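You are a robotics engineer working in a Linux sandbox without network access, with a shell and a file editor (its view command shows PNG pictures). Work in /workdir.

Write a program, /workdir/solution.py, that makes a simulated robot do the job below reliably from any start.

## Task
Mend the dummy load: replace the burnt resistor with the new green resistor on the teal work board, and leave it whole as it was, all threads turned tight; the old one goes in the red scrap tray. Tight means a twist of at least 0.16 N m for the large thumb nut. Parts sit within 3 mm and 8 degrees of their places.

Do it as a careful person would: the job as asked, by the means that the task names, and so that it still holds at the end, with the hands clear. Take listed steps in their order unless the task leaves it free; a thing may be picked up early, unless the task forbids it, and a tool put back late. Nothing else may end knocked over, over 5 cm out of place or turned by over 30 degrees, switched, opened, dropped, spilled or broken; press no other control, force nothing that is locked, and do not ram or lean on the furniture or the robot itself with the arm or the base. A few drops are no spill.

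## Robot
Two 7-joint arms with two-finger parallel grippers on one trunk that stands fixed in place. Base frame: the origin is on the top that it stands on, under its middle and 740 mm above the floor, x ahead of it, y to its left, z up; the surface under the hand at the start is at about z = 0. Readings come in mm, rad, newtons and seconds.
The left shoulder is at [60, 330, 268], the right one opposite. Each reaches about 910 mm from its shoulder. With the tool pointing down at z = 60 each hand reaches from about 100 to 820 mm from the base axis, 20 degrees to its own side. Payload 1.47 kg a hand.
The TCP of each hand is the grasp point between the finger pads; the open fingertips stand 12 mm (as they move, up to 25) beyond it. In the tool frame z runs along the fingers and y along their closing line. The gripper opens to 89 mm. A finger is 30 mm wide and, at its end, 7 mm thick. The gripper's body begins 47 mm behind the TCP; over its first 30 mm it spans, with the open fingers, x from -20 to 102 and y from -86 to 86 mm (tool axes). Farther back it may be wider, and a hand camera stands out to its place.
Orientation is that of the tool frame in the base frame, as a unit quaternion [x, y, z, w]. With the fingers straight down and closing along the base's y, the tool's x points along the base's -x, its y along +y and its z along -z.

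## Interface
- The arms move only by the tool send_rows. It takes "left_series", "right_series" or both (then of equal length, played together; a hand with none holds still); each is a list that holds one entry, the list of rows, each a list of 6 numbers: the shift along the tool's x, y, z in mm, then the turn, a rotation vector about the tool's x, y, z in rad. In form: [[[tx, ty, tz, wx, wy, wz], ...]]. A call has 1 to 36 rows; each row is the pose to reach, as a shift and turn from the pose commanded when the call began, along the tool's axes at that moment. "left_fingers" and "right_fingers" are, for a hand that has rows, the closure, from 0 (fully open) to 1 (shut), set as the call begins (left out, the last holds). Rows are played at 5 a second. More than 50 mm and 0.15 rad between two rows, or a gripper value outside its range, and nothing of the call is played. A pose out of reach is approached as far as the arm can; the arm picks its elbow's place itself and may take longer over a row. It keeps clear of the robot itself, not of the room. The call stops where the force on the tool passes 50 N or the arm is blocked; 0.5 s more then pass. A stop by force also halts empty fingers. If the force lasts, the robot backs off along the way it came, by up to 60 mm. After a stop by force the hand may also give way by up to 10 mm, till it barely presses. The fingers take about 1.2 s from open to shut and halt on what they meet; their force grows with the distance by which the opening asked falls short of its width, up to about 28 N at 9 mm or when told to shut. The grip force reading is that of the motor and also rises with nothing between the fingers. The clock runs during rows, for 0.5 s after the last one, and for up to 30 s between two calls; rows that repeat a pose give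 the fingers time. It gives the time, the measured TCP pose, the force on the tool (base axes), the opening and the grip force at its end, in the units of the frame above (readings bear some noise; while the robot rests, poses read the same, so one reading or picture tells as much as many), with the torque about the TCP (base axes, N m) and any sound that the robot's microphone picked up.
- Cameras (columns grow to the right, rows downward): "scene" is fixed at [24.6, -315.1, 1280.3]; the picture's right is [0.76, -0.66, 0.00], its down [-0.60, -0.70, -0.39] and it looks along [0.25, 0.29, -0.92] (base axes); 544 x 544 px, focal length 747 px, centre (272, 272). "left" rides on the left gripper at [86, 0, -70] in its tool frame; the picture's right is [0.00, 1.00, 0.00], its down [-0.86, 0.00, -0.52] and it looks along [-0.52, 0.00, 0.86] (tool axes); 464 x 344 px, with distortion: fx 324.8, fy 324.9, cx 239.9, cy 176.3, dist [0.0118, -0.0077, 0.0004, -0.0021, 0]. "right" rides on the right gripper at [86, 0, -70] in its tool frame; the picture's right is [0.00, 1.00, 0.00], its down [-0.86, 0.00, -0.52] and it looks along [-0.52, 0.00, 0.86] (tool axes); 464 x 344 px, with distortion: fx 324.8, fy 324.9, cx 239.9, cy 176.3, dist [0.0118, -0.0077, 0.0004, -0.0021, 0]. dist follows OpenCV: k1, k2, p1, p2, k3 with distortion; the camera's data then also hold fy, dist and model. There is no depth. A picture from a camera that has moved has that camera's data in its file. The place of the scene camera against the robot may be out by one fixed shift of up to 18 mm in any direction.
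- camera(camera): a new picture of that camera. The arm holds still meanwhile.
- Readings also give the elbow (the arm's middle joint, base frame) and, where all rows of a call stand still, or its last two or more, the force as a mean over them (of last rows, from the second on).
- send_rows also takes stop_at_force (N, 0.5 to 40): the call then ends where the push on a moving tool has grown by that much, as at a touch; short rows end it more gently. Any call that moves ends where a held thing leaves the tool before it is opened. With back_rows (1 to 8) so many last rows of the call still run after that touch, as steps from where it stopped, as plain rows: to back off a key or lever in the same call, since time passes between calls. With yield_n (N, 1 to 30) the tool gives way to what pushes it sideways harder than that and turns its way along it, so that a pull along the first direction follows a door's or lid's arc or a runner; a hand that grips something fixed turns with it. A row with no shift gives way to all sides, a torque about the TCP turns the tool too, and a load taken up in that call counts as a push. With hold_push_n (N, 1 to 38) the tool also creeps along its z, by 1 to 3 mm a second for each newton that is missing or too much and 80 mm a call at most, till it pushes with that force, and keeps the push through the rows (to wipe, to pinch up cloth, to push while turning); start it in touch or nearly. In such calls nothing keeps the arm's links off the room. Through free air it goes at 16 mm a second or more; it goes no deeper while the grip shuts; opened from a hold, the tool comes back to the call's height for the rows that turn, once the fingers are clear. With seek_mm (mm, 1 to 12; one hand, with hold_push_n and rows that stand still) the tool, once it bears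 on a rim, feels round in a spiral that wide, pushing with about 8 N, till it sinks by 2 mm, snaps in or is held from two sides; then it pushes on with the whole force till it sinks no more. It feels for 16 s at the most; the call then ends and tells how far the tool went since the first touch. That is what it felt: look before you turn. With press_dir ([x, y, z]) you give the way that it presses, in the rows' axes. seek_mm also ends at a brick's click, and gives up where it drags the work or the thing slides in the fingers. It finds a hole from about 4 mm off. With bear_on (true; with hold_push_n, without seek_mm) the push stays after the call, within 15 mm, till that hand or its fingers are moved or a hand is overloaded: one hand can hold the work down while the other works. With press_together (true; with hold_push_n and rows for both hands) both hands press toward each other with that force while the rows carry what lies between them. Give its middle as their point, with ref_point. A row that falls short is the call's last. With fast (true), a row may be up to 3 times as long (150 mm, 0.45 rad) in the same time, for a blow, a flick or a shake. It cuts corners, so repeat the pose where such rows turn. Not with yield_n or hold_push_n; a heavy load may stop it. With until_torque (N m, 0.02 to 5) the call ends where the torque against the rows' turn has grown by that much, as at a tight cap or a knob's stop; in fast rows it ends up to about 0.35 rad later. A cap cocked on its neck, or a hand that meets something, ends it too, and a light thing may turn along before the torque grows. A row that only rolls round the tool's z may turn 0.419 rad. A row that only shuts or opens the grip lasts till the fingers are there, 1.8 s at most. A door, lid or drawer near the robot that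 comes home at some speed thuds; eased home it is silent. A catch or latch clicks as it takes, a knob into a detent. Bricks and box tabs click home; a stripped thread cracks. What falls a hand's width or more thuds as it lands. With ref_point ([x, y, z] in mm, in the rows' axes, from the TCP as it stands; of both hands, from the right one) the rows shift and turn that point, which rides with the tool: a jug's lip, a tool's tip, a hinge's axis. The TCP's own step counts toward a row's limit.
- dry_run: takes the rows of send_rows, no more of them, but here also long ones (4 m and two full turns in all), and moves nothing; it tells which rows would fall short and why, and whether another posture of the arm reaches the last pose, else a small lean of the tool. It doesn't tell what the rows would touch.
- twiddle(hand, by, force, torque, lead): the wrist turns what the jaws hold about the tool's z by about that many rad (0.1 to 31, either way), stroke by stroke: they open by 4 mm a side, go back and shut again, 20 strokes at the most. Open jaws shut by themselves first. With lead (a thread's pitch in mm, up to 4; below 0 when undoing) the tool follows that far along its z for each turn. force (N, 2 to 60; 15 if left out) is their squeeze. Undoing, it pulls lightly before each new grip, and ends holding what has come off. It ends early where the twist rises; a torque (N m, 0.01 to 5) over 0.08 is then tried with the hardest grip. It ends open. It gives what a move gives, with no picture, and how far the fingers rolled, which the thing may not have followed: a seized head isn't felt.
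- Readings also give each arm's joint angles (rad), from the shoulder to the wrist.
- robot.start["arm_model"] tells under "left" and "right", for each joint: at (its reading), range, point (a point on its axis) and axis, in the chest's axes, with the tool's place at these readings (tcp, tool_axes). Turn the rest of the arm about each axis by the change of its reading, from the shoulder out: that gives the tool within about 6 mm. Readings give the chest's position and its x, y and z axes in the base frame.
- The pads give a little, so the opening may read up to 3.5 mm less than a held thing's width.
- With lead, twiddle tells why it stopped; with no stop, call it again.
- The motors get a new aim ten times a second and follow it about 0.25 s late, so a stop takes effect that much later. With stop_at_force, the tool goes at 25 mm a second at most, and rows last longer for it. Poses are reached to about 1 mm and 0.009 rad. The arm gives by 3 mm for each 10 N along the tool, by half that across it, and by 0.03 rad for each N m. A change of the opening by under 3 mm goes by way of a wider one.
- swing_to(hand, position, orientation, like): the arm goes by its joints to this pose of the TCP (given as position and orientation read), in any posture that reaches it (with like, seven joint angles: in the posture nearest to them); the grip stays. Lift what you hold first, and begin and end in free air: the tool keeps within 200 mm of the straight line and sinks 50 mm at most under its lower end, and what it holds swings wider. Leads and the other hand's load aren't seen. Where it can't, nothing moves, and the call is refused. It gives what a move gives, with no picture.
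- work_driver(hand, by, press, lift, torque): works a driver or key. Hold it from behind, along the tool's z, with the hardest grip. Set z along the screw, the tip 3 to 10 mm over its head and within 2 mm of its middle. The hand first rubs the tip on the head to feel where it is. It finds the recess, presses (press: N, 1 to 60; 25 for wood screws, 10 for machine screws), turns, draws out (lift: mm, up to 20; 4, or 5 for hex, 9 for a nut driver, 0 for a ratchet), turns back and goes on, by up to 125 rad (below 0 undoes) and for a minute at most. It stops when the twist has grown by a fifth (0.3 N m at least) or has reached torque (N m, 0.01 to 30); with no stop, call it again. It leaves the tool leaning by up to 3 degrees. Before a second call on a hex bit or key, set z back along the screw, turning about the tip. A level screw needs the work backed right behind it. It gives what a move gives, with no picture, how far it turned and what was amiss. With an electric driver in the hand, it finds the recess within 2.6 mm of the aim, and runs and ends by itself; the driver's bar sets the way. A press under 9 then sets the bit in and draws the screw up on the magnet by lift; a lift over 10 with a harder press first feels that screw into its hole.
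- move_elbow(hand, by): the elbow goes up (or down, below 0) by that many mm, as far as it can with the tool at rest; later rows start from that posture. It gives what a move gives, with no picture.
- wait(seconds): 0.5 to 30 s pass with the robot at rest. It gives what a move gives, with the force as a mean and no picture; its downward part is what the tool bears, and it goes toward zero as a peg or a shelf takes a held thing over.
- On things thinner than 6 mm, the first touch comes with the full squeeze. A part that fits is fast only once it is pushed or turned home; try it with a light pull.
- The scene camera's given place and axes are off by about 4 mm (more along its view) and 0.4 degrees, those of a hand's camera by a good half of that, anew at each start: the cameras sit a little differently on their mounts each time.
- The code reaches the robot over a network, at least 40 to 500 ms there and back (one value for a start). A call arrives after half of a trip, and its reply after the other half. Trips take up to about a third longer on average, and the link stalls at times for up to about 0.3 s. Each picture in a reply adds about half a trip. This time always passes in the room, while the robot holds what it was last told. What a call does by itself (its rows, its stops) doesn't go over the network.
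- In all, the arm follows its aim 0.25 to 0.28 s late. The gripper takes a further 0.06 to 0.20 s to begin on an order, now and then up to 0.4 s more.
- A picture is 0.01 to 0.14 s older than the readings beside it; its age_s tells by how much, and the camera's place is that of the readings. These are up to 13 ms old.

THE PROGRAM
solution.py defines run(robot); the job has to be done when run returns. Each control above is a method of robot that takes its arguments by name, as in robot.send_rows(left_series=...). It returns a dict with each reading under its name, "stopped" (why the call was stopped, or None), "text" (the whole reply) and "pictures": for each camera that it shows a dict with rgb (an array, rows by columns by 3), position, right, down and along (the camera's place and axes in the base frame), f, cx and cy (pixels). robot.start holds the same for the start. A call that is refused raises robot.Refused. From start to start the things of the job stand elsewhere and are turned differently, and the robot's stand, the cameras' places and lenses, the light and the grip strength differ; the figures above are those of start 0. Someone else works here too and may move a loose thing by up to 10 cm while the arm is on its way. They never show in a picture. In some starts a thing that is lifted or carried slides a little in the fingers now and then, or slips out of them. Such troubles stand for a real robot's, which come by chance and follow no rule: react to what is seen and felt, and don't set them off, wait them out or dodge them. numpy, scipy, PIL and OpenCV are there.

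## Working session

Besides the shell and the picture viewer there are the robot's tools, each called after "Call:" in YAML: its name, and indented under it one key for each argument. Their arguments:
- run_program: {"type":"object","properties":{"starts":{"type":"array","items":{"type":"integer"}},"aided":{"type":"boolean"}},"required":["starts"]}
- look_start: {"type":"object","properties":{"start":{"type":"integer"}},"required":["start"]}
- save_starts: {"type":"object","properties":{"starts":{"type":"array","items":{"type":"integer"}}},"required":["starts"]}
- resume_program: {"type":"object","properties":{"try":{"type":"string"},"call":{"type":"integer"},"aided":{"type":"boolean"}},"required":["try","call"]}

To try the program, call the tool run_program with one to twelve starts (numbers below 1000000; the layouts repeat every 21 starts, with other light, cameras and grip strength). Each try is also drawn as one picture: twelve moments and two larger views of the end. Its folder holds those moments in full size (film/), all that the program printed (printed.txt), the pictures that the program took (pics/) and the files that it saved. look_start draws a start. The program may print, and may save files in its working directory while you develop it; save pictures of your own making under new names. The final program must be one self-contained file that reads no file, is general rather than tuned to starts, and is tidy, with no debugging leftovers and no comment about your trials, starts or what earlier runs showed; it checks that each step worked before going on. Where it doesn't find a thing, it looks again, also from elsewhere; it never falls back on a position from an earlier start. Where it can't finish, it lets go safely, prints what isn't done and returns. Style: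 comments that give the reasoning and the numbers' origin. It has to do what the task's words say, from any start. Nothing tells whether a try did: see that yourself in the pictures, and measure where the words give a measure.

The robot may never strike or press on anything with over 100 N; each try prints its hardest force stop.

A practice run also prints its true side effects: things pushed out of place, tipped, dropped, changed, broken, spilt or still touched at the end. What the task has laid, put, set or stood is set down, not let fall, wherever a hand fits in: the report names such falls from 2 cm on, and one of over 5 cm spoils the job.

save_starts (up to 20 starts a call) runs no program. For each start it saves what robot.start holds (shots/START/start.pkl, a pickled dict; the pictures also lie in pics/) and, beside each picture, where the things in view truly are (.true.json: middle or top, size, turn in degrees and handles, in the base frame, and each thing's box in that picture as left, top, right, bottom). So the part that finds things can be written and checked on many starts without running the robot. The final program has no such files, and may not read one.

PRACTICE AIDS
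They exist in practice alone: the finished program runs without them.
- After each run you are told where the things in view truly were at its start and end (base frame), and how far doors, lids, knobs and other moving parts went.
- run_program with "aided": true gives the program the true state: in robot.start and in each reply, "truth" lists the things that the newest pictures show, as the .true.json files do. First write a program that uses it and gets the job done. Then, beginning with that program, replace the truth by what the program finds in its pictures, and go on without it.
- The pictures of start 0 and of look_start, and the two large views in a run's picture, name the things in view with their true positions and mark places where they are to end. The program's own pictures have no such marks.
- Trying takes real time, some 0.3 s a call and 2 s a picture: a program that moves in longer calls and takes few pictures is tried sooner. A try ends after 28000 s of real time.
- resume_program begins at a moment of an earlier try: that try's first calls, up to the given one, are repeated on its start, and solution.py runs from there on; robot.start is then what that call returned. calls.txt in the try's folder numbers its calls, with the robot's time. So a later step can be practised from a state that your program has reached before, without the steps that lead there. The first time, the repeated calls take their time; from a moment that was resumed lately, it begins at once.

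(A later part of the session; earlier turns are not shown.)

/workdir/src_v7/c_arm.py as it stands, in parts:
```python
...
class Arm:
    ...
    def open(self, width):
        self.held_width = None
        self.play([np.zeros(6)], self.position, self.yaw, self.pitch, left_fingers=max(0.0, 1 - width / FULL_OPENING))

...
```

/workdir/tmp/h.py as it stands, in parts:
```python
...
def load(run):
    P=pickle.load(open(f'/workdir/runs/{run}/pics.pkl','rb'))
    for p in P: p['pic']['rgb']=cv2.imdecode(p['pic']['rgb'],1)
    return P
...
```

View /workdir/runs/034_start20/film.png

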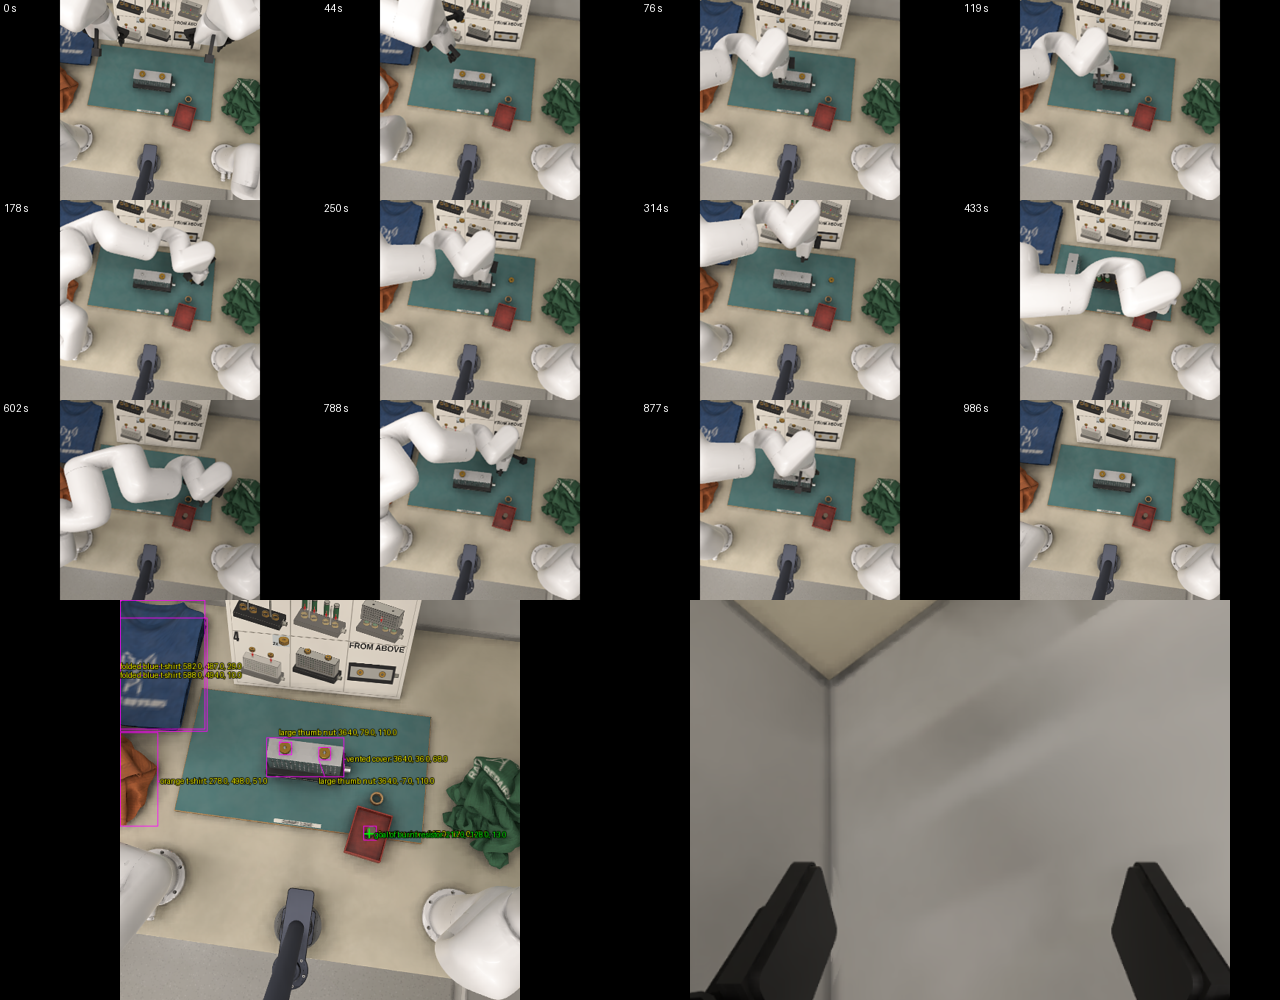

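View /workdir/runs/034_start80/film.png

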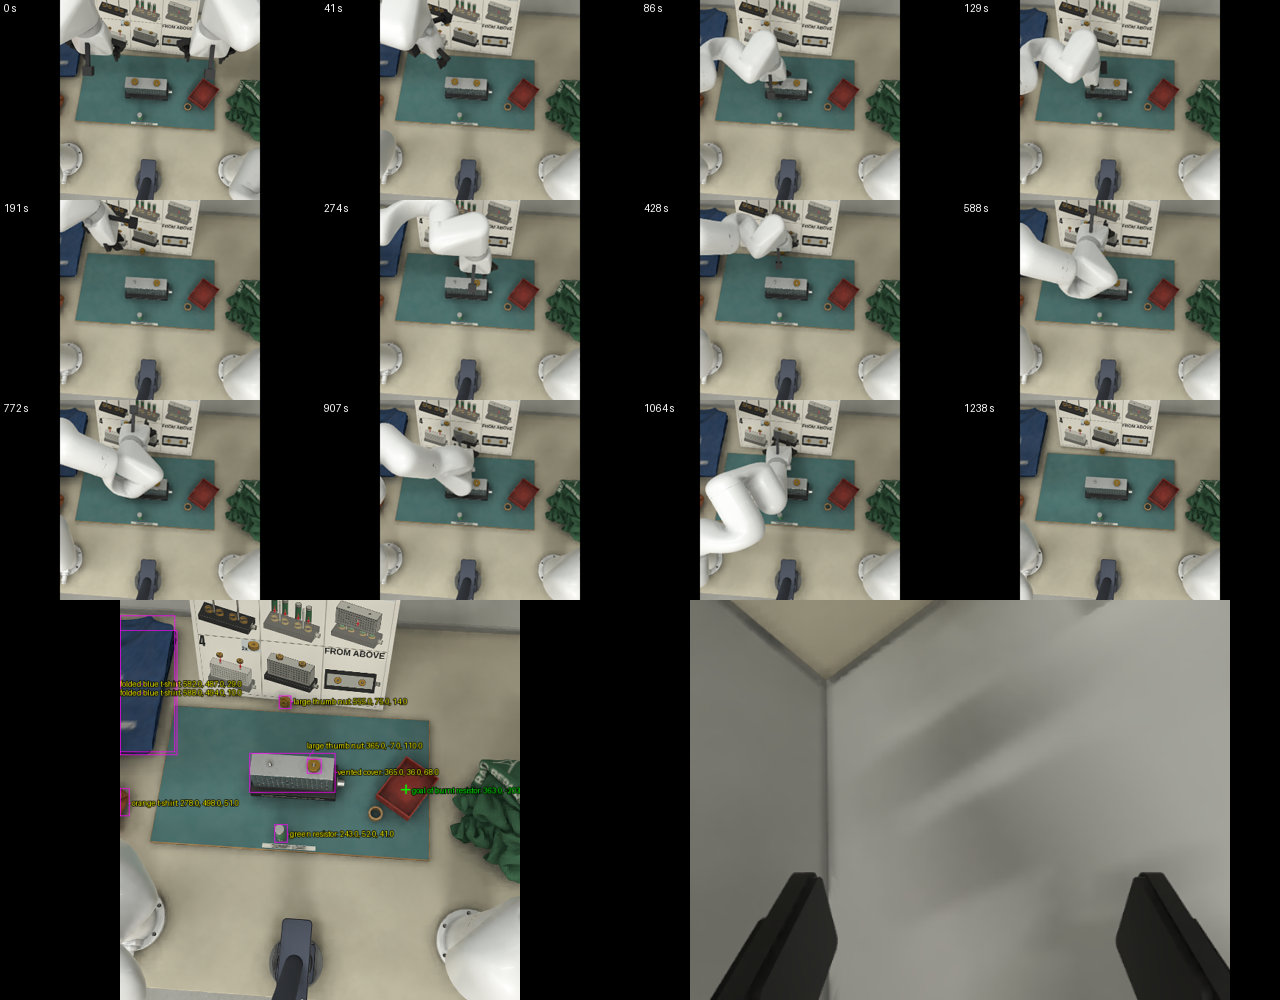

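```bash
cd /workdir && cat src/z_dev.py src/x_lost.py build.sh tmp/ed.py; cat tmp/t72.py; cat tmp/h3.py | head -60; wc -l runs/034_start80/calls.txt; grep -n "blocked" runs/034_start80/calls.txt | cut -c1-260 | head; sed -n 80,90p runs/034_start80/calls.txt | cut -c1-260
```

```text
# ======== practice only: logging wrapper ========
import pickle, time, traceback
np.set_printoptions(precision=1, suppress=True, linewidth=250)
_run = run
LOG = None
SPY = None
def log(*a):
    print(*a, file=LOG, flush=True)
class Spy:
    def __init__(s, robot):
        s.r = robot; s.Refused = robot.Refused; s.start = robot.start; s.last = robot.start; s.pics = []; s.truth = robot.start.get('truth'); s.n = 0; s.hook = None; s.t0 = time.time()
    def __getattr__(s, name):
        def call(**k):
            if s.hook: k = s.hook(name, k) or k
            s.n += 1
            if s.last['time_s'] > 1700 or time.time() - s.t0 > 3000: raise RuntimeError('time limit')
            try: r = getattr(s.r, name)(**k)
            except s.Refused as e:
                log('REFUSED', name, e); raise
            if r.get('truth'): s.truth = r['truth']
            if name == 'camera':
                p = dict(r['pictures'][k['camera']]); p['rgb'] = cv2.imencode('.png', p['rgb'])[1]
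                tag = '>'.join(f.name for f in traceback.extract_stack()[:-1] if f.name not in ('run', '<lambda>', 'look', 'bring', 'w', '<listcomp>', '<module>') and 'solution' in f.filename)
                s.pics.append(dict(tag=tag, pic=p, truth=r.get('truth'), read={a: v for a, v in s.last.items() if a.startswith('left') or a == 'time_s'}))
                log('PIC', len(s.pics) - 1, tag)
            elif 'left_position' in r:
                s.last = r
                o = {a: (round(b, 2) if isinstance(b, float) else b) for a, b in k.items() if 'series' not in a and a not in ('position', 'orientation', 'like')}
                R = Rotation.from_quat(r['left_orientation']).as_matrix()
                extra = [l for l in r['text'].split('\n') if not l.startswith(('right', 'chest', 'left_', 'time_s', 'left joints', 'stops so'))]
                log('#%d t%.1f' % (s.n, r['time_s']), name, o, 'p', np.array(r['left_position']), 'yaw %.0f' % np.degrees(heading(R[:, 0])), 'q3 %.1f q7 %.1f' % (r['left_joint angles'][2], r['left_joint angles'][6]), 'F', np.array(r['left_wrist_force']), 'Tz', r['left_wrist_torque'][2], 'w', r['left_width'], extra or '')
            return r
        return call
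NAMES = {'nut': 'large thumb nut', 'cover': 'vented cover', 'new': 'green resistor', 'burnt': 'burnt resistor', 'tray': 'red scrap tray', 'load': 'dummy load base'}
def true_near(part, c):
    name = [v for k, v in NAMES.items() if k in part.name][0]
    T = [t for t in (SPY.truth or []) if t['name'] == name and 'centre' in t]
    if not T: return 'no truth'
    t = min(T, key=lambda t: gap(t['centre'], c)); dz = {'large thumb nut': 2.4, 'vented cover': 35, 'red scrap tray': 13}.get(name, 0)
    if name == 'large thumb nut': dz *= np.cos(np.radians(t.get('tilt', 0)))
    return 'err %s tilt %s' % (c - np.array(t['centre']) - dz * UP, t.get('tilt'))
def after(cls, name, note):
    f = getattr(cls, name)
    def w(self, *a, **k):
        try: r = f(self, *a, **k)
        except (Setback, Trouble) as e:
            log('  !!', name, repr(e)); raise
        note(self, r, *a); return r
    setattr(cls, name, w)
after(Bench, 'candidates', lambda b, r, part, *a: log('  cand', part.name, [('%.2f/%.2f' % (sc / max(su, 1e-6), su), p.centre.round(1).tolist(), p.axis.round(2).tolist()) for sc, p, su in r[:3]], true_near(part, r[0][1].centre) if r else ''))
after(Bench, 'spot', lambda b, r, part, g: log('  spot', part.name, r[0].centre, r[0].axis.round(2).tolist(), 'yaw %.0f pitch %.0f' % (np.degrees(r[1]), np.degrees(r[2]))))
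after(Job, 'reach_for', lambda j, g, part: log('  grasp', part.name, part.pose.centre, part.pose.axis.round(2).tolist(), 'off', g.offset, 'yaw %.0f pitch %.0f w %.0f' % (*np.degrees([g.yaw, g.pitch]), g.width), g.rights, true_near(part, part.pose.centre)))
after(Bench, 'calibrate', lambda b, r, v: log('  mount', b.arm.mount[:3], b.arm.mount[3:] * 1000, [true_near(n, n.pose.centre) for n in b.nuts]))
after(Bench, 'follow_stud', lambda b, r, part, v: log('  follow', part.pose.centre, true_near(part, part.pose.centre), b.load.pose.centre, b.load.pose.axis.round(3).tolist()))
after(Job, 'measure_grip', lambda j, r, part: log('  grip', j.grip.centre, true_near(part, j.arm.measured()[0] + j.arm.measured()[1] @ j.grip.centre)))
for _n in ('pick_up', 'lay_down', 'insert', 'reach_for', 'put_in_tray', 'screw_on'):
    after(Job, _n, lambda j, r, part, *a, _n=_n: log('== t%.0f' % SPY.last['time_s'], _n, part.name))
_init = Job.__init__
def _i(self, robot):
    _init(self, robot); SPY.job = self
Job.__init__ = _i
def run(robot):
    global LOG, SPY
    LOG = open('log.txt', 'w'); SPY = Spy(robot); t0 = time.time()
    if 'inject' in globals(): inject(SPY)
    try: globals().get('practice', _run)(SPY)
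    except Exception as e:
        traceback.print_exc(file=LOG); print('CRASH', repr(e))
    finally:
        b = SPY.job.bench
        pickle.dump(SPY.pics, open('pics.pkl', 'wb')); pickle.dump((SPY.job.arm.mount, SPY.job.arm.board_tint, b.chart and vars(b.chart)), open('state.pkl', 'wb'))
        print('wall %.0f sim %.0f pics %d' % (time.time() - t0, SPY.last['time_s'], len(SPY.pics))); LOG.close()


def practice(robot):
    """Drill from a moment at which the first nut has already been lost."""
    job = Job(robot); arm, bench = job.arm, job.bench
    def calibrate(views):
        self = bench
        views = views + [self.arm.look_down(self.on_load(0, STUD_TIP + 200))]
        for yaw in np.linspace(1, -1, 4) * WRIST_SWING:
            self.arm.move(self.on_load(0, 175), outward(self.load.pose.centre) + yaw, 0.0)
            views.append(self.arm.look())
        marks = []
        for view in views:
            for guess in sightings(view, NUT, [COVER_TOP]):
                if self.stud_under(self.nuts[0], guess) == STUDS[1]:
                    pose, support = fit(view, NUT.outline, guess, (3, 3, 0))
                    if support > 0.6: marks.append((view, 0, view.project(pose.centre)))
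        spot = self.arm.calibrate(marks, np.array([self.on_load(STUDS[1], NUT_HOME)]))[0]
        axis = self.load.pose.axis
        self.load.pose = self.cover.pose = Pose(at_height(spot - STUDS[1] * axis, COVER_TOP), axis)
        for nut, stud in zip(self.nuts, STUDS): nut.pose = Pose(self.on_load(stud, NUT_HOME), UP)
        log('mount', arm.mount, self.load.pose)
    bench.calibrate = calibrate
    arm.open(89); arm.get_ready()
    bench.survey(robot.r.camera(camera='scene')['pictures']['scene'])
    global TRIES
    TRIES = 4
    try:
        job.bring(bench.nuts[0], job.lay_down); print('laid down')
    except Trouble as e: print('FAILED', e)
    job.stand_clear()
#!/bin/bash
# build.sh [extra files in src]
cd /workdir/src; cat a_head.py b_vision.py c_arm.py d_bench.py e_job.py "$@" > ../solution.py; python3 -c "
import ast;ast.parse(open('/workdir/solution.py').read())" && wc -l ../solution.py
def sub(path, old, new, count=1):
    s=open(path).read()
    assert s.count(old)>=1, (path, old[:60])
    assert count!=1 or s.count(old)==1, (path, 'many', old[:60])
    open(path,'w').write(s.replace(old,new))
def between(path, start, end, new):
    s=open(path).read(); a=s.index(start); b=s.index(end,a) if end else len(s)
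    open(path,'w').write(s[:a]+new+s[b:])
A,B,C,D,J=['/workdir/src/'+f for f in 'a_head.py b_vision.py c_arm.py d_bench.py e_job.py'.split()]
from h3 import *
import pickle,sys
class FakeArm: pass
def bench_of(run):
    mount,bt,ch=pickle.load(open(f'/workdir/runs/{run}/state.pkl','rb'))
    b=Bench(FakeArm()); b.chart=Chart.__new__(Chart); b.chart.__dict__.update(ch)
    P=pickle.load(open(f'/workdir/runs/{run}/pics.pkl','rb'))
    for p in P: p['pic']['rgb']=cv2.imdecode(p['pic']['rgb'],1)
    T={}
    for p in P[:8]:
        for t in p['truth']:
            if 'centre' in t: T.setdefault(t['name'],t)
    c=np.array(T['vented cover']['centre'],float)
    b.load.pose=b.cover.pose=Pose(at_height(c,COVER_TOP),level(-np.pi/2))
    t=T['red scrap tray']; b.tray.pose=Pose(at_height(t['centre'],35),level(np.radians(t['yaw'])))
    b.nuts[1].pose=Pose(b.on_load(43,NUT_HOME),UP)
    return b,P,mount,bt
if __name__=='__main__':
    b,P,mount,bt=bench_of('035_start80')
    np.set_printoptions(precision=1,suppress=True,linewidth=250)
    Nut.LEANS=(125,)
    for i in range(9,43):
        p=P[i]; v=mkview(p,mount,bt)
        T=[t for t in p['truth'] if t['name']=='large thumb nut' and t['centre'][2]<60]
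        r=b.candidates(b.nuts[0],v)
        print(i,[(t['centre'],t['tilt']) for t in T],' | '.join('%.2f m%.2f s%.2f %s t%.0f h%.0f'%(sc,v.match(NUT,q),su,q.centre,np.degrees(tilt_of(q.axis)),np.degrees(heading(q.axis))) for sc,q,su in r[:3]))
import sys; sys.path.insert(0,'/workdir/tmp')
from h import *
exec(''.join(open('/workdir/src/'+f).read() for f in 'a_head.py b_vision.py c_arm.py d_bench.py e_job.py'.split()))
def mkview(p,mount,bt):
    t,R=toolpose(p); v=View(p['pic'],t+R@(CAMERA_PLACE+mount[:3]),R@turn(mount[3:])@CAMERA_AXES,bt); v.tool=t,R; v.rgb=p["pic"]["rgb"]; return v
614 runs/034_start80/calls.txt
80 158.0 s send_rows
81 159.8 s send_rows
82 161.5 s send_rows
83 163.0 s send_rows
84 167.4 s send_rows
85 168.6 s swing_to
86 168.9 s dry_run
87 170.8 s send_rows
88 171.1 s camera
89 171.8 s dry_run
90 175.9 s send_rows
```

```bash
cd /workdir && ls runs | tail -22; ls runs/035*/ runs/035*/pics | head -120; cat runs/035*/printed.txt | cut -c1-220 | head -120
```

```text
032_start59
032_start63
032_start66
032_start70
032_start74
032_start79
033_start1
033_start3
033_start6
034_start20
034_start71
034_start72
034_start73
034_start75
034_start76
034_start77
034_start78
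034_start80
034_start81
034_start82
034_start84
035_start80
runs/035_start80/:
calls.txt
film
film.png
log.txt
pics
pics.pkl
printed.txt
solution.py
state.pkl

runs/035_start80/pics:
111_scene.json
111_scene.png
113_left.json
113_left.png
115_left.json
115_left.png
117_left.json
117_left.png
120_left.json
120_left.png
122_left.json
122_left.png
124_left.json
124_left.png
127_left.json
127_left.png
129_left.json
129_left.png
136_left.json
136_left.png
139_left.json
139_left.png
143_left.json
143_left.png
145_left.json
145_left.png
147_left.json
147_left.png
149_left.json
149_left.png
153_left.json
153_left.png
156_left.json
156_left.png
162_left.json
162_left.png
167_left.json
167_left.png
172_left.json
172_left.png
177_left.json
177_left.png
180_left.json
180_left.png
186_left.json
186_left.png
192_left.json
192_left.png
195_left.json
195_left.png
197_left.json
197_left.png
200_left.json
200_left.png
206_left.json
206_left.png
213_left.json
213_left.png
215_left.json
215_left.png
232_left.json
232_left.png
234_left.json
234_left.png
239_left.json
239_left.png
245_left.json
245_left.png
247_left.json
247_left.png
265_left.json
265_left.png
267_left.json
267_left.png
273_left.json
273_left.png
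278_left.json
278_left.png
282_left.json
282_left.png
293_left.json
293_left.png
297_left.json
297_left.png
303_left.json
303_left.png
305_left.json
305_left.png
The first nut: the fingers could not get round it. Trying again.
The first nut: it has to be stood up first. Trying again.
The first nut: it has to be stood up first. Trying again.
The first nut: it slipped out of the fingers. Trying again.
FAILED the first nut did not get there in 4 tries
wall 269 sim 535 pics 43
```

```bash
cd /workdir && sed -n '/PIC 8 /,$p' runs/035_start80/log.txt | cut -c1-250 | head -150; cat tmp/h.py | head -50
```

```text
PIC 8 practice>find>confirm
  cand first nut [] 
#26 t216.0 send_rows {} p [362.9  79.1 214.4] yaw -154 q3 -0.1 q7 -2.0 F [-0.1  0.3  0. ] Tz 0.0 w 88.7 
PIC 9 practice>find>confirm
  cand first nut [('1.76/0.59', [566.1, 76.1, 4.6], [0.0, -0.0, -1.0]), ('1.02/0.77', [560.6, 75.2, 9.4], [0.0, 0.0, 1.0])] err [11.1  1.1 -8.1] tilt 123
#29 t219.7 send_rows {} p [566.6  76.7 214.5] yaw -112 q3 -0.3 q7 -1.6 F [-0.1 -0.1  0.9] Tz -0.02 w 88.7 
PIC 10 practice>find>confirm
  cand first nut [('1.53/0.52', [558.2, 77.2, 4.6], [0.0, -0.0, -1.0])] err [ 3.2  2.2 -8.1] tilt 123
#31 t224.2 send_rows {} p [363.3  35.8 214.8] yaw 0 q3 -0.1 q7 0.8 F [-0.5 -0.2  0.9] Tz 0.01 w 88.7 
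PIC 11 practice>find>find>confirm
  cand dummy load [('1.15/1.00', [363.8, 35.9, 103.0], [0.0, 1.0, 0.0]), ('1.15/1.00', [363.8, 35.9, 103.0], [-0.0, -1.0, 0.0])] err [-0.2  7.9 39. ] tilt 0
#33 t226.8 send_rows {} p [520.   76.9 225.9] yaw 0 q3 -0.2 q7 1.0 F [-0.8 -0.6 -0.5] Tz 0.0 w 88.7 
PIC 12 practice>find>look_down
  cand first nut [] 
#35 t230.3 send_rows {} p [315.2 185.4 345.8] yaw 0 q3 -0.1 q7 0.9 F [-0.1 -0.8  0.1] Tz 0.01 w 88.7 
PIC 13 practice>find>look_down
  cand first nut [('0.93/0.84', [558.0, 73.3, 9.4], [0.0, 0.0, 1.0]), ('1.48/0.46', [560.3, 71.9, 4.6], [0.0, 0.0, -1.0])] err [ 3.  -1.7 -3.3] tilt 123
#38 t236.6 send_rows {} p [557.8  73.3 214.5] yaw -165 q3 -1.7 q7 -1.9 F [ 0.8  0.4 -0.2] Tz 0.0 w 88.7 
PIC 14 practice>find>confirm
  cand first nut [('1.58/0.44', [559.8, 75.8, 4.6], [0.0, -0.0, -1.0]), ('1.00/0.61', [558.7, 74.6, 9.4], [0.0, 0.0, 1.0]), ('1.00/0.61', [558.8, 74.6, 9.4], [0.0, 0.0, 1.0])] err [ 4.8  0.8 -8.1] tilt 123
#41 t242.1 send_rows {} p [557.7  73.1 214.6] yaw -51 q3 -2.1 q7 -0.1 F [-0.7  0.1 -0.1] Tz -0.03 w 88.7 
PIC 15 practice>find>confirm
  cand first nut [('0.69/0.51', [558.9, 73.6, 14.1], [0.03, -0.12, 0.99]), ('0.81/0.40', [557.8, 74.8, 9.4], [0.0, 0.0, 1.0])] err [ 3.9 -1.4  1.4] tilt 123
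#44 t244.9 send_rows {'left_fingers': np.float64(0.47)} p [557.8  73.3 214.7] yaw -51 q3 -2.1 q7 -0.1 F [-0.3 -0.4 -0.1] Tz -0.05 w 46.4 
#45 t249.0 send_rows {} p [549.6  70.7 214.7] yaw -164 q3 -1.7 q7 -1.9 F [-0.1  0.2 -0.4] Tz 0.01 w 46.4 
#46 t256.4 send_rows {'stop_at_force': 6} p [549.2  70.6  56.5] yaw -164 q3 -1.9 q7 -1.8 F [ 0.6 -0.7  0.1] Tz 0.03 w 46.4 
PIC 16 practice>pick_up>reach_for>stays
  cand first nut [('0.93/0.59', [557.7, 74.6, 12.3], [-0.69, 0.24, 0.68]), ('0.93/0.57', [556.5, 74.2, 14.1], [0.02, -0.13, 0.99]), ('0.87/0.59', [558.6, 74.0, 12.3], [-0.72, -0.14, 0.68])] err [ 2.7 -0.4 -0.4] tilt 123
#49 t259.8 send_rows {} p [548.9  70.7 214.9] yaw -164 q3 -1.7 q7 -1.9 F [ 0.5 -0.1 -0.2] Tz -0.02 w 46.4 
#50 t261.0 send_rows {} p [557.8  74.5 214.6] yaw -169 q3 -1.7 q7 -2.0 F [-0.9 -0.1  0.4] Tz -0.04 w 46.4 
PIC 17 practice>pick_up>reach_for>find>confirm
  cand first nut [('0.89/0.74', [557.8, 74.8, 12.3], [-0.45, -0.57, 0.68]), ('1.00/0.64', [559.0, 74.6, 9.4], [0.0, 0.0, 1.0]), ('0.88/0.70', [558.0, 74.8, 12.3], [-0.72, 0.14, 0.68])] err [ 2.8 -0.2 -0.4] tilt 123
#53 t264.2 send_rows {'left_fingers': np.float64(0.46)} p [557.7  74.5 214.5] yaw -169 q3 -1.7 q7 -2.0 F [-0.4  0.9 -0.7] Tz -0.05 w 48.6 
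#54 t265.7 send_rows {} p [543.3  73.5 214.8] yaw -173 q3 -1.6 q7 -1.9 F [-0.4 -0.2 -1.1] Tz 0.01 w 48.6 
#55 t272.9 send_rows {'stop_at_force': 6} p [543.1  73.5  61.7] yaw -173 q3 -1.9 q7 -1.7 F [-0.7  0.3  0.4] Tz 0.0 w 48.6 
PIC 18 practice>pick_up>reach_for>stays
  cand first nut [('0.90/0.67', [557.4, 75.6, 12.3], [-0.73, -0.08, 0.68]), ('0.90/0.56', [558.1, 75.8, 12.3], [-0.51, 0.52, 0.68]), ('0.88/0.50', [558.1, 74.9, 12.3], [-0.27, -0.68, 0.68])] err [ 2.4  0.6 -0.4] tilt 123
#58 t276.3 send_rows {} p [543.5  72.3 214.6] yaw -173 q3 -1.6 q7 -1.9 F [-0.7 -0.1  0.7] Tz 0.05 w 48.6 
#59 t277.9 send_rows {} p [557.5  75.5 214.7] yaw -174 q3 -1.7 q7 -2.0 F [ 0.2  0.2 -0.4] Tz 0.0 w 48.6 
PIC 19 practice>pick_up>reach_for>find>confirm
  cand first nut [('1.58/0.45', [559.1, 75.0, 4.6], [-0.0, 0.0, -1.0]), ('0.87/0.71', [556.9, 74.7, 12.3], [-0.73, -0.03, 0.68]), ('1.02/0.59', [557.7, 74.9, 9.4], [0.0, 0.0, 1.0])] err [ 4.1 -0.  -8.1] tilt 123
#62 t283.4 send_rows {} p [557.5  75.8 215. ] yaw -59 q3 -2.0 q7 -0.2 F [ 0.4 -0.5 -0.3] Tz 0.03 w 48.6 
PIC 20 practice>pick_up>reach_for>find>confirm
  cand first nut [('0.77/0.54', [556.0, 75.5, 12.3], [-0.72, -0.12, 0.68])] err [ 1.   0.5 -0.4] tilt 123
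#65 t286.3 send_rows {'left_fingers': np.float64(0.47)} p [557.5  75.8 214.9] yaw -59 q3 -2.0 q7 -0.2 F [-0.4  0.7 -0.4] Tz -0.03 w 47.3 
#66 t290.4 send_rows {} p [541.5  73.2 214.8] yaw -171 q3 -1.6 q7 -1.8 F [-0.1 -0.6 -0.2] Tz 0.0 w 47.3 
#67 t297.5 send_rows {'stop_at_force': 6} p [542.2  73.2  62.2] yaw -171 q3 -2.0 q7 -1.6 F [-0.1 -0.2  0.6] Tz -0.05 w 47.3 
PIC 21 practice>pick_up>reach_for>stays
  cand first nut [('0.87/0.64', [557.3, 76.3, 12.3], [-0.72, -0.11, 0.68]), ('0.86/0.59', [557.1, 76.3, 12.3], [-0.72, -0.1, 0.68]), ('0.89/0.54', [558.0, 74.9, 12.3], [-0.24, -0.69, 0.68])] err [ 2.3  1.3 -0.4] tilt 123
#69 t300.7 send_rows {'stop_at_force': 6} p [543.3  73.6  35.2] yaw -171 q3 -2.0 q7 -1.6 F [0.  0.6 0.9] Tz 0.05 w 47.3 ["stopped in row 3 (left hand): the force on the tool changed by as much as was asked; the commanded pose now lies on the row's li
#71 t303.1 send_rows {} p [543.8  73.3 215.2] yaw -171 q3 -1.6 q7 -1.8 F [-0.5  0.2  0.4] Tz 0.02 w 47.3 
#72 t306.6 send_rows {} p [364.7  15.  215.8] yaw -90 q3 -1.3 q7 -0.5 F [0.5 0.6 0.2] Tz 0.02 w 47.3 
PIC 22 practice>pick_up>reach_for>take_stock>find>confirm
  cand cover [('1.08/0.80', [363.9, 36.5, 103.0], [0.0, -1.0, 0.0]), ('1.08/0.80', [363.9, 36.5, 103.0], [-0.0, 1.0, 0.0]), ('0.72/0.45', [558.9, 130.0, 70.0], [0.26, 0.96, 0.0])] err [-0.1  0.5  0. ] tilt 0
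#75 t309.8 send_rows {} p [364.1  -7.6 215.4] yaw -48 q3 -1.3 q7 0.1 F [-0.8  0.1 -0.4] Tz -0.01 w 47.3 
PIC 23 practice>pick_up>reach_for>take_stock>find>confirm
  cand second nut [('1.24/0.99', [363.6, -6.6, 112.4], [0.0, 0.0, 1.0]), ('1.24/0.97', [363.6, -6.6, 112.4], [0.0, 0.0, 1.0]), ('1.84/0.42', [361.8, -4.8, 107.6], [0.0, 0.0, -1.0])] err [-0.4  0.4  0. ] tilt 0
#77 t315.1 send_rows {} p [365.   -7.9 215.1] yaw 177 q3 -1.4 q7 -1.8 F [-0.4  1.  -0.1] Tz 0.01 w 47.3 
PIC 24 practice>pick_up>reach_for>take_stock>find>confirm>follow_stud
  cand second nut [('1.23/0.99', [363.7, -6.8, 112.9], [0.0, 0.0, 1.0]), ('1.24/0.97', [363.6, -6.6, 112.4], [0.0, 0.0, 1.0]), ('1.84/0.42', [361.8, -4.8, 107.6], [0.0, 0.0, -1.0])] err [-0.3  0.2  0.5] tilt 0
  cand second nut [('1.20/0.94', [363.7, -7.1, 112.4], [0.0, 0.0, 1.0]), ('1.20/0.94', [363.4, -7.1, 112.9], [0.0, 0.0, 1.0]), ('1.09/0.57', [362.3, -7.2, 115.3], [-0.29, -0.67, 0.68])] err [-0.3 -0.1  0. ] tilt 0
  follow [363.6  -6.9 112.7] err [-0.4  0.1  0.3] tilt 0 [363.6  36.1 103. ] [0.001, -1.0, 0.0]
#80 t319.3 send_rows {} p [558.3  75.9 214.3] yaw -171 q3 -1.8 q7 -2.0 F [ 0.3 -1.  -0.2] Tz 0.02 w 47.3 
PIC 25 practice>pick_up>reach_for>find>confirm
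  cand first nut [('1.61/0.52', [560.0, 75.3, 4.6], [0.0, -0.0, -1.0]), ('1.02/0.73', [559.7, 74.5, 9.4], [0.0, 0.0, 1.0]), ('0.89/0.74', [558.8, 74.6, 12.3], [-0.72, 0.11, 0.68])] err [ 3.   0.3 -7.9] tilt 130
  !! reach_for Setback('the fingers could not get round it')
  !! reach_for Setback('the fingers could not get round it')
  !! pick_up Setback('the fingers could not get round it')
#82 t325.1 send_rows {} p [360.4 129.3 327.9] yaw -34 q3 -0.7 q7 0.3 F [-0.2 -0.2  0. ] Tz -0.01 w 47.3 
#83 t327.1 swing_to {'hand': 'left'} p [359.5 130.1 327.4] yaw -34 q3 0.0 q7 -0.0 F [ 0.3  0.  -0.5] Tz 0.01 w 46.8 
#85 t330.1 send_rows {} p [559.9  75.7 214.6] yaw -6 q3 -0.0 q7 0.4 F [ 0.1 -0.1  0. ] Tz 0.02 w 47.2 
PIC 26 practice>find>confirm
  cand first nut [('0.85/0.80', [556.3, 74.2, 12.3], [-0.71, 0.16, 0.68]), ('0.91/0.60', [558.1, 74.1, 12.5], [0.98, -0.2, -0.0]), ('0.76/0.49', [558.3, 74.4, 12.3], [-0.43, 0.59, 0.68])] err [-0.7 -0.8 -0.2] tilt 130
#88 t333.1 send_rows {'left_fingers': np.float64(0.46)} p [559.9  75.7 214.5] yaw -6 q3 -0.0 q7 0.4 F [-0.2  0.4 -0.5] Tz 0.03 w 48.1 
#89 t336.4 send_rows {} p [550.9  74.4 214.5] yaw -92 q3 0.2 q7 -1.0 F [ 1.1 -0.5  0.4] Tz -0.01 w 48.1 
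#90 t339.6 send_rows {} p [542.3  73.6 215.2] yaw -178 q3 0.3 q7 -2.4 F [ 0.5 -0.6 -0.1] Tz -0.04 w 48.1 
#91 t346.8 send_rows {'stop_at_force': 6} p [542.1  74.4  61.4] yaw -178 q3 0.2 q7 -2.2 F [-0.1 -0.7 -0.4] Tz -0.01 w 48.1 
PIC 27 practice>pick_up>reach_for>stays
  cand first nut [('0.89/0.86', [558.9, 75.0, 12.3], [-0.72, -0.1, 0.68]), ('0.89/0.83', [558.8, 74.7, 12.3], [-0.73, 0.02, 0.68]), ('0.88/0.83', [558.9, 74.7, 12.3], [-0.73, 0.03, 0.68])] err [ 1.9  0.  -0.2] tilt 130
#93 t350.0 send_rows {'stop_at_force': 6} p [544.6  74.2  30.8] yaw -178 q3 0.1 q7 -2.1 F [ 0.2 -0.2  1.2] Tz -0.06 w 48.1 
PIC 28 practice>pick_up>reach_for>stays
  cand first nut [('0.91/0.67', [559.3, 74.3, 12.3], [-0.72, 0.11, 0.68]), ('0.91/0.66', [559.1, 74.5, 12.3], [-0.73, 0.04, 0.68]), ('0.88/0.57', [561.3, 75.1, 12.3], [-0.52, 0.51, 0.68])] err [ 2.3 -0.7 -0.2] tilt 130
  grasp first nut [559.3  74.3  12.3] [-0.72, 0.11, 0.68] off [-14.3  -0.6  17.8] yaw -178 pitch -15 w 26 False err [ 2.3 -0.7 -0.2] tilt 130
== t350 reach_for first nut
#95 t352.5 send_rows {'left_fingers': 1.0} p [544.4  76.   29.7] yaw -178 q3 0.1 q7 -2.1 F [1.5 0.  0.6] Tz -0.08 w 24.4 
#96 t354.5 send_rows {'stop_at_force': 15} p [544.3  74.2  54.4] yaw -178 q3 0.2 q7 -2.2 F [ 0.9  0.5 -0.1] Tz -0.01 w 24.4 
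  !! pick_up Setback('it has to be stood up first')
  spot first nut [274.9 -66.2  18.4] [0.0, 0.0, 1.0] yaw 0 pitch 31
#98 t359.6 send_rows {} p [545.5  74.4 183.2] yaw -178 q3 0.3 q7 -2.4 F [-0.2  0.5 -0.8] Tz 0.01 w 24.4 
#99 t363.1 send_rows {} p [544.5  74.4 182.5] yaw -89 q3 0.2 q7 -0.9 F [-0.5  0.  -0.7] Tz -0.01 w 24.4 
#100 t366.5 send_rows {} p [544.6  74.4 181.7] yaw 0 q3 -0.0 q7 0.5 F [ 0.3 -0.5 -0.8] Tz 0.04 w 24.4 
#101 t370.0 send_rows {} p [274.3 -66.2 182.8] yaw 0 q3 0.3 q7 1.1 F [ 0.6  0.1 -1. ] Tz -0.01 w 24.4 
#102 t371.9 send_rows {} p [274.4 -66.1 181.5] yaw 0 q3 0.4 q7 1.7 F [-0.4 -0.8 -0.5] Tz 0.03 w 24.4 
#103 t378.2 send_rows {'stop_at_force': 4} p [272.7 -67.8  51.2] yaw 0 q3 0.3 q7 2.2 F [-0.5 -0.6 -0.8] Tz -0.02 w 24.4 
#104 t380.3 send_rows {'stop_at_force': 3} p [272.6 -68.3  38.3] yaw 0 q3 0.3 q7 2.2 F [-0.2  0.9  0. ] Tz -0.01 w 24.4 ["stopped in row 6 (left hand): the force on the tool changed by as much as was asked; the commanded pose now lies on the row's li
#105 t381.8 send_rows {'left_fingers': 0.57} p [272.6 -68.2  38.2] yaw 0 q3 0.3 q7 2.2 F [ 0.  -0.8  0.6] Tz 0.01 w 38.3 
#107 t384.2 send_rows {} p [272.3 -67.4 215.9] yaw 0 q3 0.4 q7 1.7 F [0.3 0.3 0.3] Tz 0.01 w 38.3 
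#108 t388.9 send_rows {} p [274.7 -66.6 215. ] yaw -135 q3 -0.1 q7 -1.3 F [ 0.6 -0.5  0.1] Tz -0.05 w 38.3 
PIC 29 practice>empty_hand>lay_down>find>confirm
  cand first nut [('1.94/0.85', [276.0, -68.2, 13.6], [0.0, -0.0, -1.0]), ('1.34/0.83', [275.0, -69.1, 18.4], [0.0, 0.0, 1.0]), ('1.34/0.81', [275.0, -69.1, 18.4], [0.0, 0.0, 1.0])] err [ 0.  -0.2  0. ] tilt 180
== t389 lay_down first nut
#110 t394.3 send_rows {} p [363.9  36.3 215.4] yaw -0 q3 -0.2 q7 0.8 F [-0.6  0.7 -0.6] Tz -0.04 w 38.3 
PIC 30 practice>find>confirm
  cand dummy load [('1.14/1.00', [364.0, 36.1, 103.0], [-0.0, -1.0, 0.0]), ('1.14/1.00', [364.0, 36.1, 103.0], [0.0, 1.0, 0.0])] err [-0.   8.1 39. ] tilt 0
#112 t397.1 send_rows {} p [360.6 130.8 328.6] yaw -34 q3 -0.4 q7 0.1 F [0.  0.1 0.4] Tz 0.0 w 38.3 
#113 t398.7 swing_to {'hand': 'left'} p [360.2 130.3 327.3] yaw -33 q3 0.0 q7 -0.0 F [-0.1 -0.2  0.3] Tz 0.02 w 38.3 
#115 t401.8 send_rows {} p [274.9 -68.7 214.5] yaw -15 q3 0.4 q7 0.8 F [ 0.2 -0.5 -0.2] Tz 0.02 w 38.3 
PIC 31 practice>find>confirm
  cand first nut [('1.90/0.82', [275.9, -68.9, 13.6], [0.0, -0.0, -1.0]), ('1.90/0.82', [275.9, -68.9, 13.6], [0.0, 0.0, -1.0]), ('1.39/0.70', [277.1, -69.2, 18.4], [0.0, 0.0, 1.0])] err [-0.1 -0.9  0. ] tilt 180
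#118 t404.5 send_rows {'left_fingers': np.float64(0.47)} p [275.1 -68.4 214.5] yaw -15 q3 0.4 q7 0.8 F [-0.4  0.9  0. ] Tz 0.0 w 47.2 
#119 t406.7 send_rows {} p [270.1 -67.6 215.3] yaw -15 q3 0.7 q7 1.7 F [ 0.1 -0.2 -0.1] Tz -0.02 w 47.2 
#120 t414.0 send_rows {'stop_at_force': 6} p [270.5 -67.6  60.8] yaw -15 q3 0.9 q7 2.4 F [-0.5  0.   0.7] Tz -0.01 w 47.2 
PIC 32 practice>pick_up>reach_for>stays
  cand first nut [('1.83/0.97', [275.9, -68.3, 13.6], [0.0, -0.0, -1.0]), ('1.34/0.86', [275.9, -68.3, 18.4], [0.0, 0.0, 1.0]), ('1.18/0.39', [276.5, -68.4, 21.3], [0.3, -0.67, 0.68])] err [-0.1 -0.3  0. ] tilt 180
#122 t416.7 send_rows {'stop_at_force': 6} p [271.  -66.8  40. ] yaw -15 q3 0.9 q7 2.5 F [-0.5 -0.2 -0.4] Tz 0.0 w 47.2 
PIC 33 practice>pick_up>reach_for>stays
  cand first nut [('1.77/0.91', [276.3, -68.1, 13.6], [0.0, -0.0, -1.0]), ('1.32/0.64', [276.4, -67.9, 18.4], [0.0, 0.0, 1.0]), ('1.15/0.36', [277.2, -68.4, 21.3], [0.28, -0.68, 0.68])] err [ 0.3 -0.1  0. ] tilt 180
  grasp first nut [276.3 -68.1  13.6] [0.0, -0.0, -1.0] off [-5.5  1.5 25.7] yaw -15 pitch 45 w 25 True err [ 0.3 -0.1  0. ] tilt 180
== t417 reach_for first nut
#124 t419.1 send_rows {'left_fingers': 1.0} p [270.9 -66.7  39.9] yaw -15 q3 0.9 q7 2.5 F [-0.8 -0.4 -0.1] Tz -0.01 w 25.5 
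#125 t421.2 send_rows {'stop_at_force': 15} p [270.4 -66.4  64.6] yaw -15 q3 0.9 q7 2.4 F [-0.4 -0.4 -0.5] Tz 0.0 w 25.5 
  !! pick_up Setback('it has to be stood up first')
  spot first nut [310.9 197.8  21.5] [-0.71, -0.7, 0.0] yaw 45 pitch -30
#128 t425.7 send_rows {} p [270.7 -67.  186.6] yaw -15 q3 0.8 q7 1.8 F [-0.3  0.1 -0.3] Tz 0.01 w 25.5 
#129 t428.0 send_rows {} p [270.7 -66.8 186.1] yaw -15 q3 0.4 q7 0.8 F [-1.  -0.1 -0.8] Tz 0.03 w 25.5 
#130 t429.8 send_rows {} p [270.4 -67.  121.2] yaw -15 q3 0.5 q7 0.9 F [ 0.4  0.6 -0.8] Tz -0.01 w 25.5 
#131 t432.9 send_rows {} p [311.6 197.9 121.4] yaw -15 q3 0.1 q7 0.2 F [-0.4  0.1  0.2] Tz -0.02 w 25.5 
#132 t434.8 send_rows {} p [310.8 198.  187. ] yaw -15 q3 0.1 q7 0.2 F [-0.2  0.2 -0.6] Tz -0.01 w 25.5 
#133 t437.6 send_rows {} p [311.1 197.9 186.7] yaw 45 q3 -0.0 q7 0.8 F [-0.1 -0.1  0.5] Tz -0.04 w 25.5 
#134 t444.5 send_rows {'stop_at_force': 4} p [327.7 214.8  43.4] yaw 45 q3 -0.0 q7 0.5 F [ 0.4  0.2 -0.8] Tz 0.01 w 25.5 
#135 t446.0 send_rows {'stop_at_force': 3} p [328.1 215.3  38.1] yaw 45 q3 -0.0 q7 0.5 F [ 0.2  0.6 -0.1] Tz 0.02 w 25.5 ["stopped in row 4 (left hand): the force on the tool changed by as much as was asked; the commanded pose now lies on the row's l
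#136 t447.5 send_rows {'left_fingers': 0.56} p [328.1 215.4  38. ] yaw 45 q3 -0.0 q7 0.5 F [0.6 0.2 0. ] Tz 0.02 w 39.5 
#138 t450.3 send_rows {} p [327.8 214.6 215.2] yaw 45 q3 -0.1 q7 0.7 F [0.3 0.3 0.1] Tz -0.01 w 39.5 
#139 t452.6 send_rows {} p [311.1 198.5 215.5] yaw 15 q3 0.2 q7 0.6 F [-0.3 -0.7 -0.4] Tz -0.03 w 39.5 
PIC 34 practice>empty_hand>lay_down>find>confirm
  cand first nut [('1.16/0.74', [312.8, 201.6, 21.5], [-0.65, -0.76, 0.0]), ('1.06/0.69', [313.0, 201.8, 21.5], [0.66, 0.75, 0.0]), ('1.49/0.43', [310.7, 201.5, 13.6], [0.0, 0.0, -1.0])] err [-1.2 -2.4  0.5] tilt 90
== t453 lay_down first nut
#141 t455.5 send_rows {} p [363.9  35.3 215.6] yaw 0 q3 0.4 q7 0.7 F [-0.4 -0.2  0.3] Tz 0.0 w 39.5 
PIC 35 practice>find>confirm
  cand dummy load [('1.14/1.00', [363.6, 35.9, 103.0], [0.0, 1.0, 0.0]), ('1.14/1.00', [363.6, 35.9, 103.0], [-0.0, -1.0, 0.0])] err [-0.4  7.9 39. ] tilt 0
#143 t458.3 send_rows {} p [359.5 130.2 328.9] yaw -34 q3 0.2 q7 -0.1 F [1.  0.1 0.5] Tz 0.01 w 39.5 
#144 t459.6 swing_to {'hand': 'left'} p [359.5 130.2 328.6] yaw -34 q3 0.0 q7 -0.0 F [-0.1  0.1 -0.2] Tz 0.0 w 39.5 
#146 t464.0 send_rows {} p [312.8 201.2 214.9] yaw 65 q3 0.2 q7 1.4 F [-0.1 -0.1  0.7] Tz -0.01 w 39.5 
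PIC 36 practice>find>confirm
  cand first nut [('1.16/0.69', [313.3, 201.6, 21.5], [-0.67, -0.74, 0.0]), ('1.16/0.69', [313.3, 201.6, 21.5], [-0.67, -0.74, 0.0]), ('1.10/0.65', [313.4, 201.9, 21.5], [0.67, 0.75, 0.0])] err [-0.7 -2.4  0.5] tilt 90
#149 t467.0 send_rows {'left_fingers': np.float64(0.45)} p [312.8 201.1 214.9] yaw 65 q3 0.2 q7 1.4 F [ 0.   0.7 -0.6] Tz 0.01 w 48.9 
#150 t468.2 send_rows {} p [312.8 201.1 215. ] yaw 63 q3 0.2 q7 1.4 F [-0.2  0.7  0.4] Tz 0.03 w 48.9 
#151 t475.1 send_rows {'stop_at_force': 6} p [312.9 201.7  70.7] yaw 63 q3 0.3 q7 1.4 F [-0.8 -0.2  0.4] Tz 0.03 w 48.9 
PIC 37 practice>pick_up>reach_for>stays
  cand first nut [('1.23/0.76', [313.1, 202.6, 21.5], [0.64, 0.76, 0.0]), ('1.22/0.66', [312.6, 202.1, 21.5], [-0.67, -0.74, 0.0]), ('1.22/0.65', [312.6, 202.1, 21.5], [-0.67, -0.74, 0.0])] err [-0.9 -1.4  0.5] tilt 90
import pickle,cv2,numpy as np,glob
np.set_printoptions(precision=2,suppress=True,linewidth=220)
def load(run):
    P=pickle.load(open(f'/workdir/runs/{run}/pics.pkl','rb'))
    for p in P: p['pic']['rgb']=cv2.imdecode(p['pic']['rgb'],1)
    return P
def things(p,name): return [t for t in (p['truth'] or []) if t['name']==name and 'centre' in t]
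def draw(view,shapes,z=4,pad=20,box=None):
    im=cv2.resize(view.rgb[:,:,::-1],None,fx=z,fy=z,interpolation=cv2.INTER_CUBIC); U=[]
    for P,T in shapes:
        uv=(view.project(P)+.5)*z-.5; U.append(uv)
        for u in uv: cv2.circle(im,(int(round(u[0])),int(round(u[1]))),1,(255,0,255),-1)
    if box:
        c=np.vstack(U); c=(c.min(0)+c.max(0))/2; return cv2.getRectSubPix(im,box,(float(c[0]),float(c[1])))
    return im
def grid(ims,cols,out='/workdir/tmp/m.png'):
    ims=list(ims)
    while len(ims)%cols: ims.append(ims[0]*0)
    cv2.imwrite(out,np.vstack([np.hstack(ims[i:i+cols]) for i in range(0,len(ims),cols)]))
from scipy.spatial.transform import Rotation as _R
def toolpose(p): return np.array(p['read']['left_position']),_R.from_quat(p['read']['left_orientation']).as_matrix()
```

```bash
cd /workdir && python3 - <<'E'
import json,glob,re,numpy as np
from scipy.spatial.transform import Rotation
calls=[l.split() for l in open('runs/034_start80/calls.txt') if l[0].isdigit()]
pics=sorted(glob.glob('runs/034_start80/pics/*left.json'),key=lambda s:int(re.findall(r'(\d+)_left',s)[0]))
print(len(pics), sum(c[3]=='camera' for c in calls), pics[:3])
print(json.load(open(pics[-1])))
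T=np.arctan2(0.5171,0.8559)
A=Rotation.from_rotvec([0,-T,0]).as_matrix()@np.array([[0,-1,0],[1,0,0],[0,0,1]])
pics=[p for p in pics if not p.endswith('000_left.json')]
k=0; line=''
for c in calls:
    if c[3]=='camera':
        j=json.load(open(pics[k])); k+=1
        if int(c[0])<84: continue
        C=np.array([j['right'],j['down'],j['along']]).T; R=C@A.T; p=np.array(j['position'])-R@[86,0,-70]
        yaw=np.degrees(np.arctan2(R[1,1],R[0,1])+np.pi/2); yaw=(yaw+180)%360-180; pitch=np.degrees(np.arctan2(R[2,0],-R[2,2]))
        if p[0]>480 and p[2]<200: print(c[0],c[1],pics[k-1].split('/')[-1],p.round(0),'yaw %.0f pitch %.0f'%(yaw,pitch))
    elif c[3] in('wait',) : print(c[0],c[1],c[3])
E
```

```text
136 135 ['runs/034_start80/pics/000_left.json', 'runs/034_start80/pics/005_left.json', 'runs/034_start80/pics/007_left.json']
{'position': [645.8, 72.0, 284.8], 'right': [0.0035, -1.0, 0.0006], 'down': [-0.8565, -0.0027, 0.5162], 'along': [-0.5162, -0.0024, -0.8565], 'f': 324.8, 'cx': 239.9, 'cy': 176.3, 'fy': 324.9, 'dist': [0.0118, -0.0077, 0.0004, -0.0021, 0], 'model': 'radial', 'age_s': 0.037}
109 215.0 135_left.json [541.  73.  61.] yaw -178 pitch -15
129 257.1 158_left.json [540.  73.  60.] yaw -176 pitch -15
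150 297.4 181_left.json [541.  72.  61.] yaw -177 pitch -15
180 349.9 214_left.json [540.  73.  61.] yaw -173 pitch -15
202 390.6 238_left.json [539.  75.  62.] yaw -5 pitch 60
204 394.2 wait
217 426.7 254_left.json [543.  74.  61.] yaw -177 pitch -15
229 451.3 268_left.json [540.  74.  60.] yaw -179 pitch -15
249 493.2 289_left.json [540.  74.  61.] yaw -178 pitch -15
273 538.6 315_left.json [541.  74.  61.] yaw -0 pitch 45
282 558.8 325_left.json [543.  73.  61.] yaw -174 pitch -15
296 585.1 wait
308 612.6 352_left.json [538.  73.  61.] yaw 5 pitch 60
328 654.6 374_left.json [540.  74.  61.] yaw -178 pitch -15
350 695.4 397_left.json [540.  73.  61.] yaw -178 pitch -15
376 740.8 424_left.json [541.  76.  61.] yaw -7 pitch 45
378 743.9 426_left.json [541.  76.  30.] yaw -7 pitch 45
387 770.4 wait
400 802.0 449_left.json [540.  74.  61.] yaw -179 pitch -15
421 844.5 471_left.json [538.  73.  61.] yaw -176 pitch -15
441 878.4 492_left.json [547.  68.  53.] yaw -150 pitch -0
455 906.8 506_left.json [539.  73.  60.] yaw 8 pitch 60
476 947.2 528_left.json [541.  73.  61.] yaw -176 pitch -15
498 989.2 wait
511 1022.5 565_left.json [540.  73.  61.] yaw -177 pitch -15
536 1065.7 wait
548 1093.5 603_left.json [541.  76.  61.] yaw -9 pitch 45
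550 1096.7 605_left.json [541.  76.  29.] yaw -9 pitch 45
559 1123.1 wait
572 1154.3 628_left.json [544.  74.  61.] yaw -178 pitch -15
581 1170.9 637_left.json [547.  68.  50.] yaw -150 pitch -0
590 1191.3 647_left.json [540.  73.  61.] yaw 3 pitch 60
```

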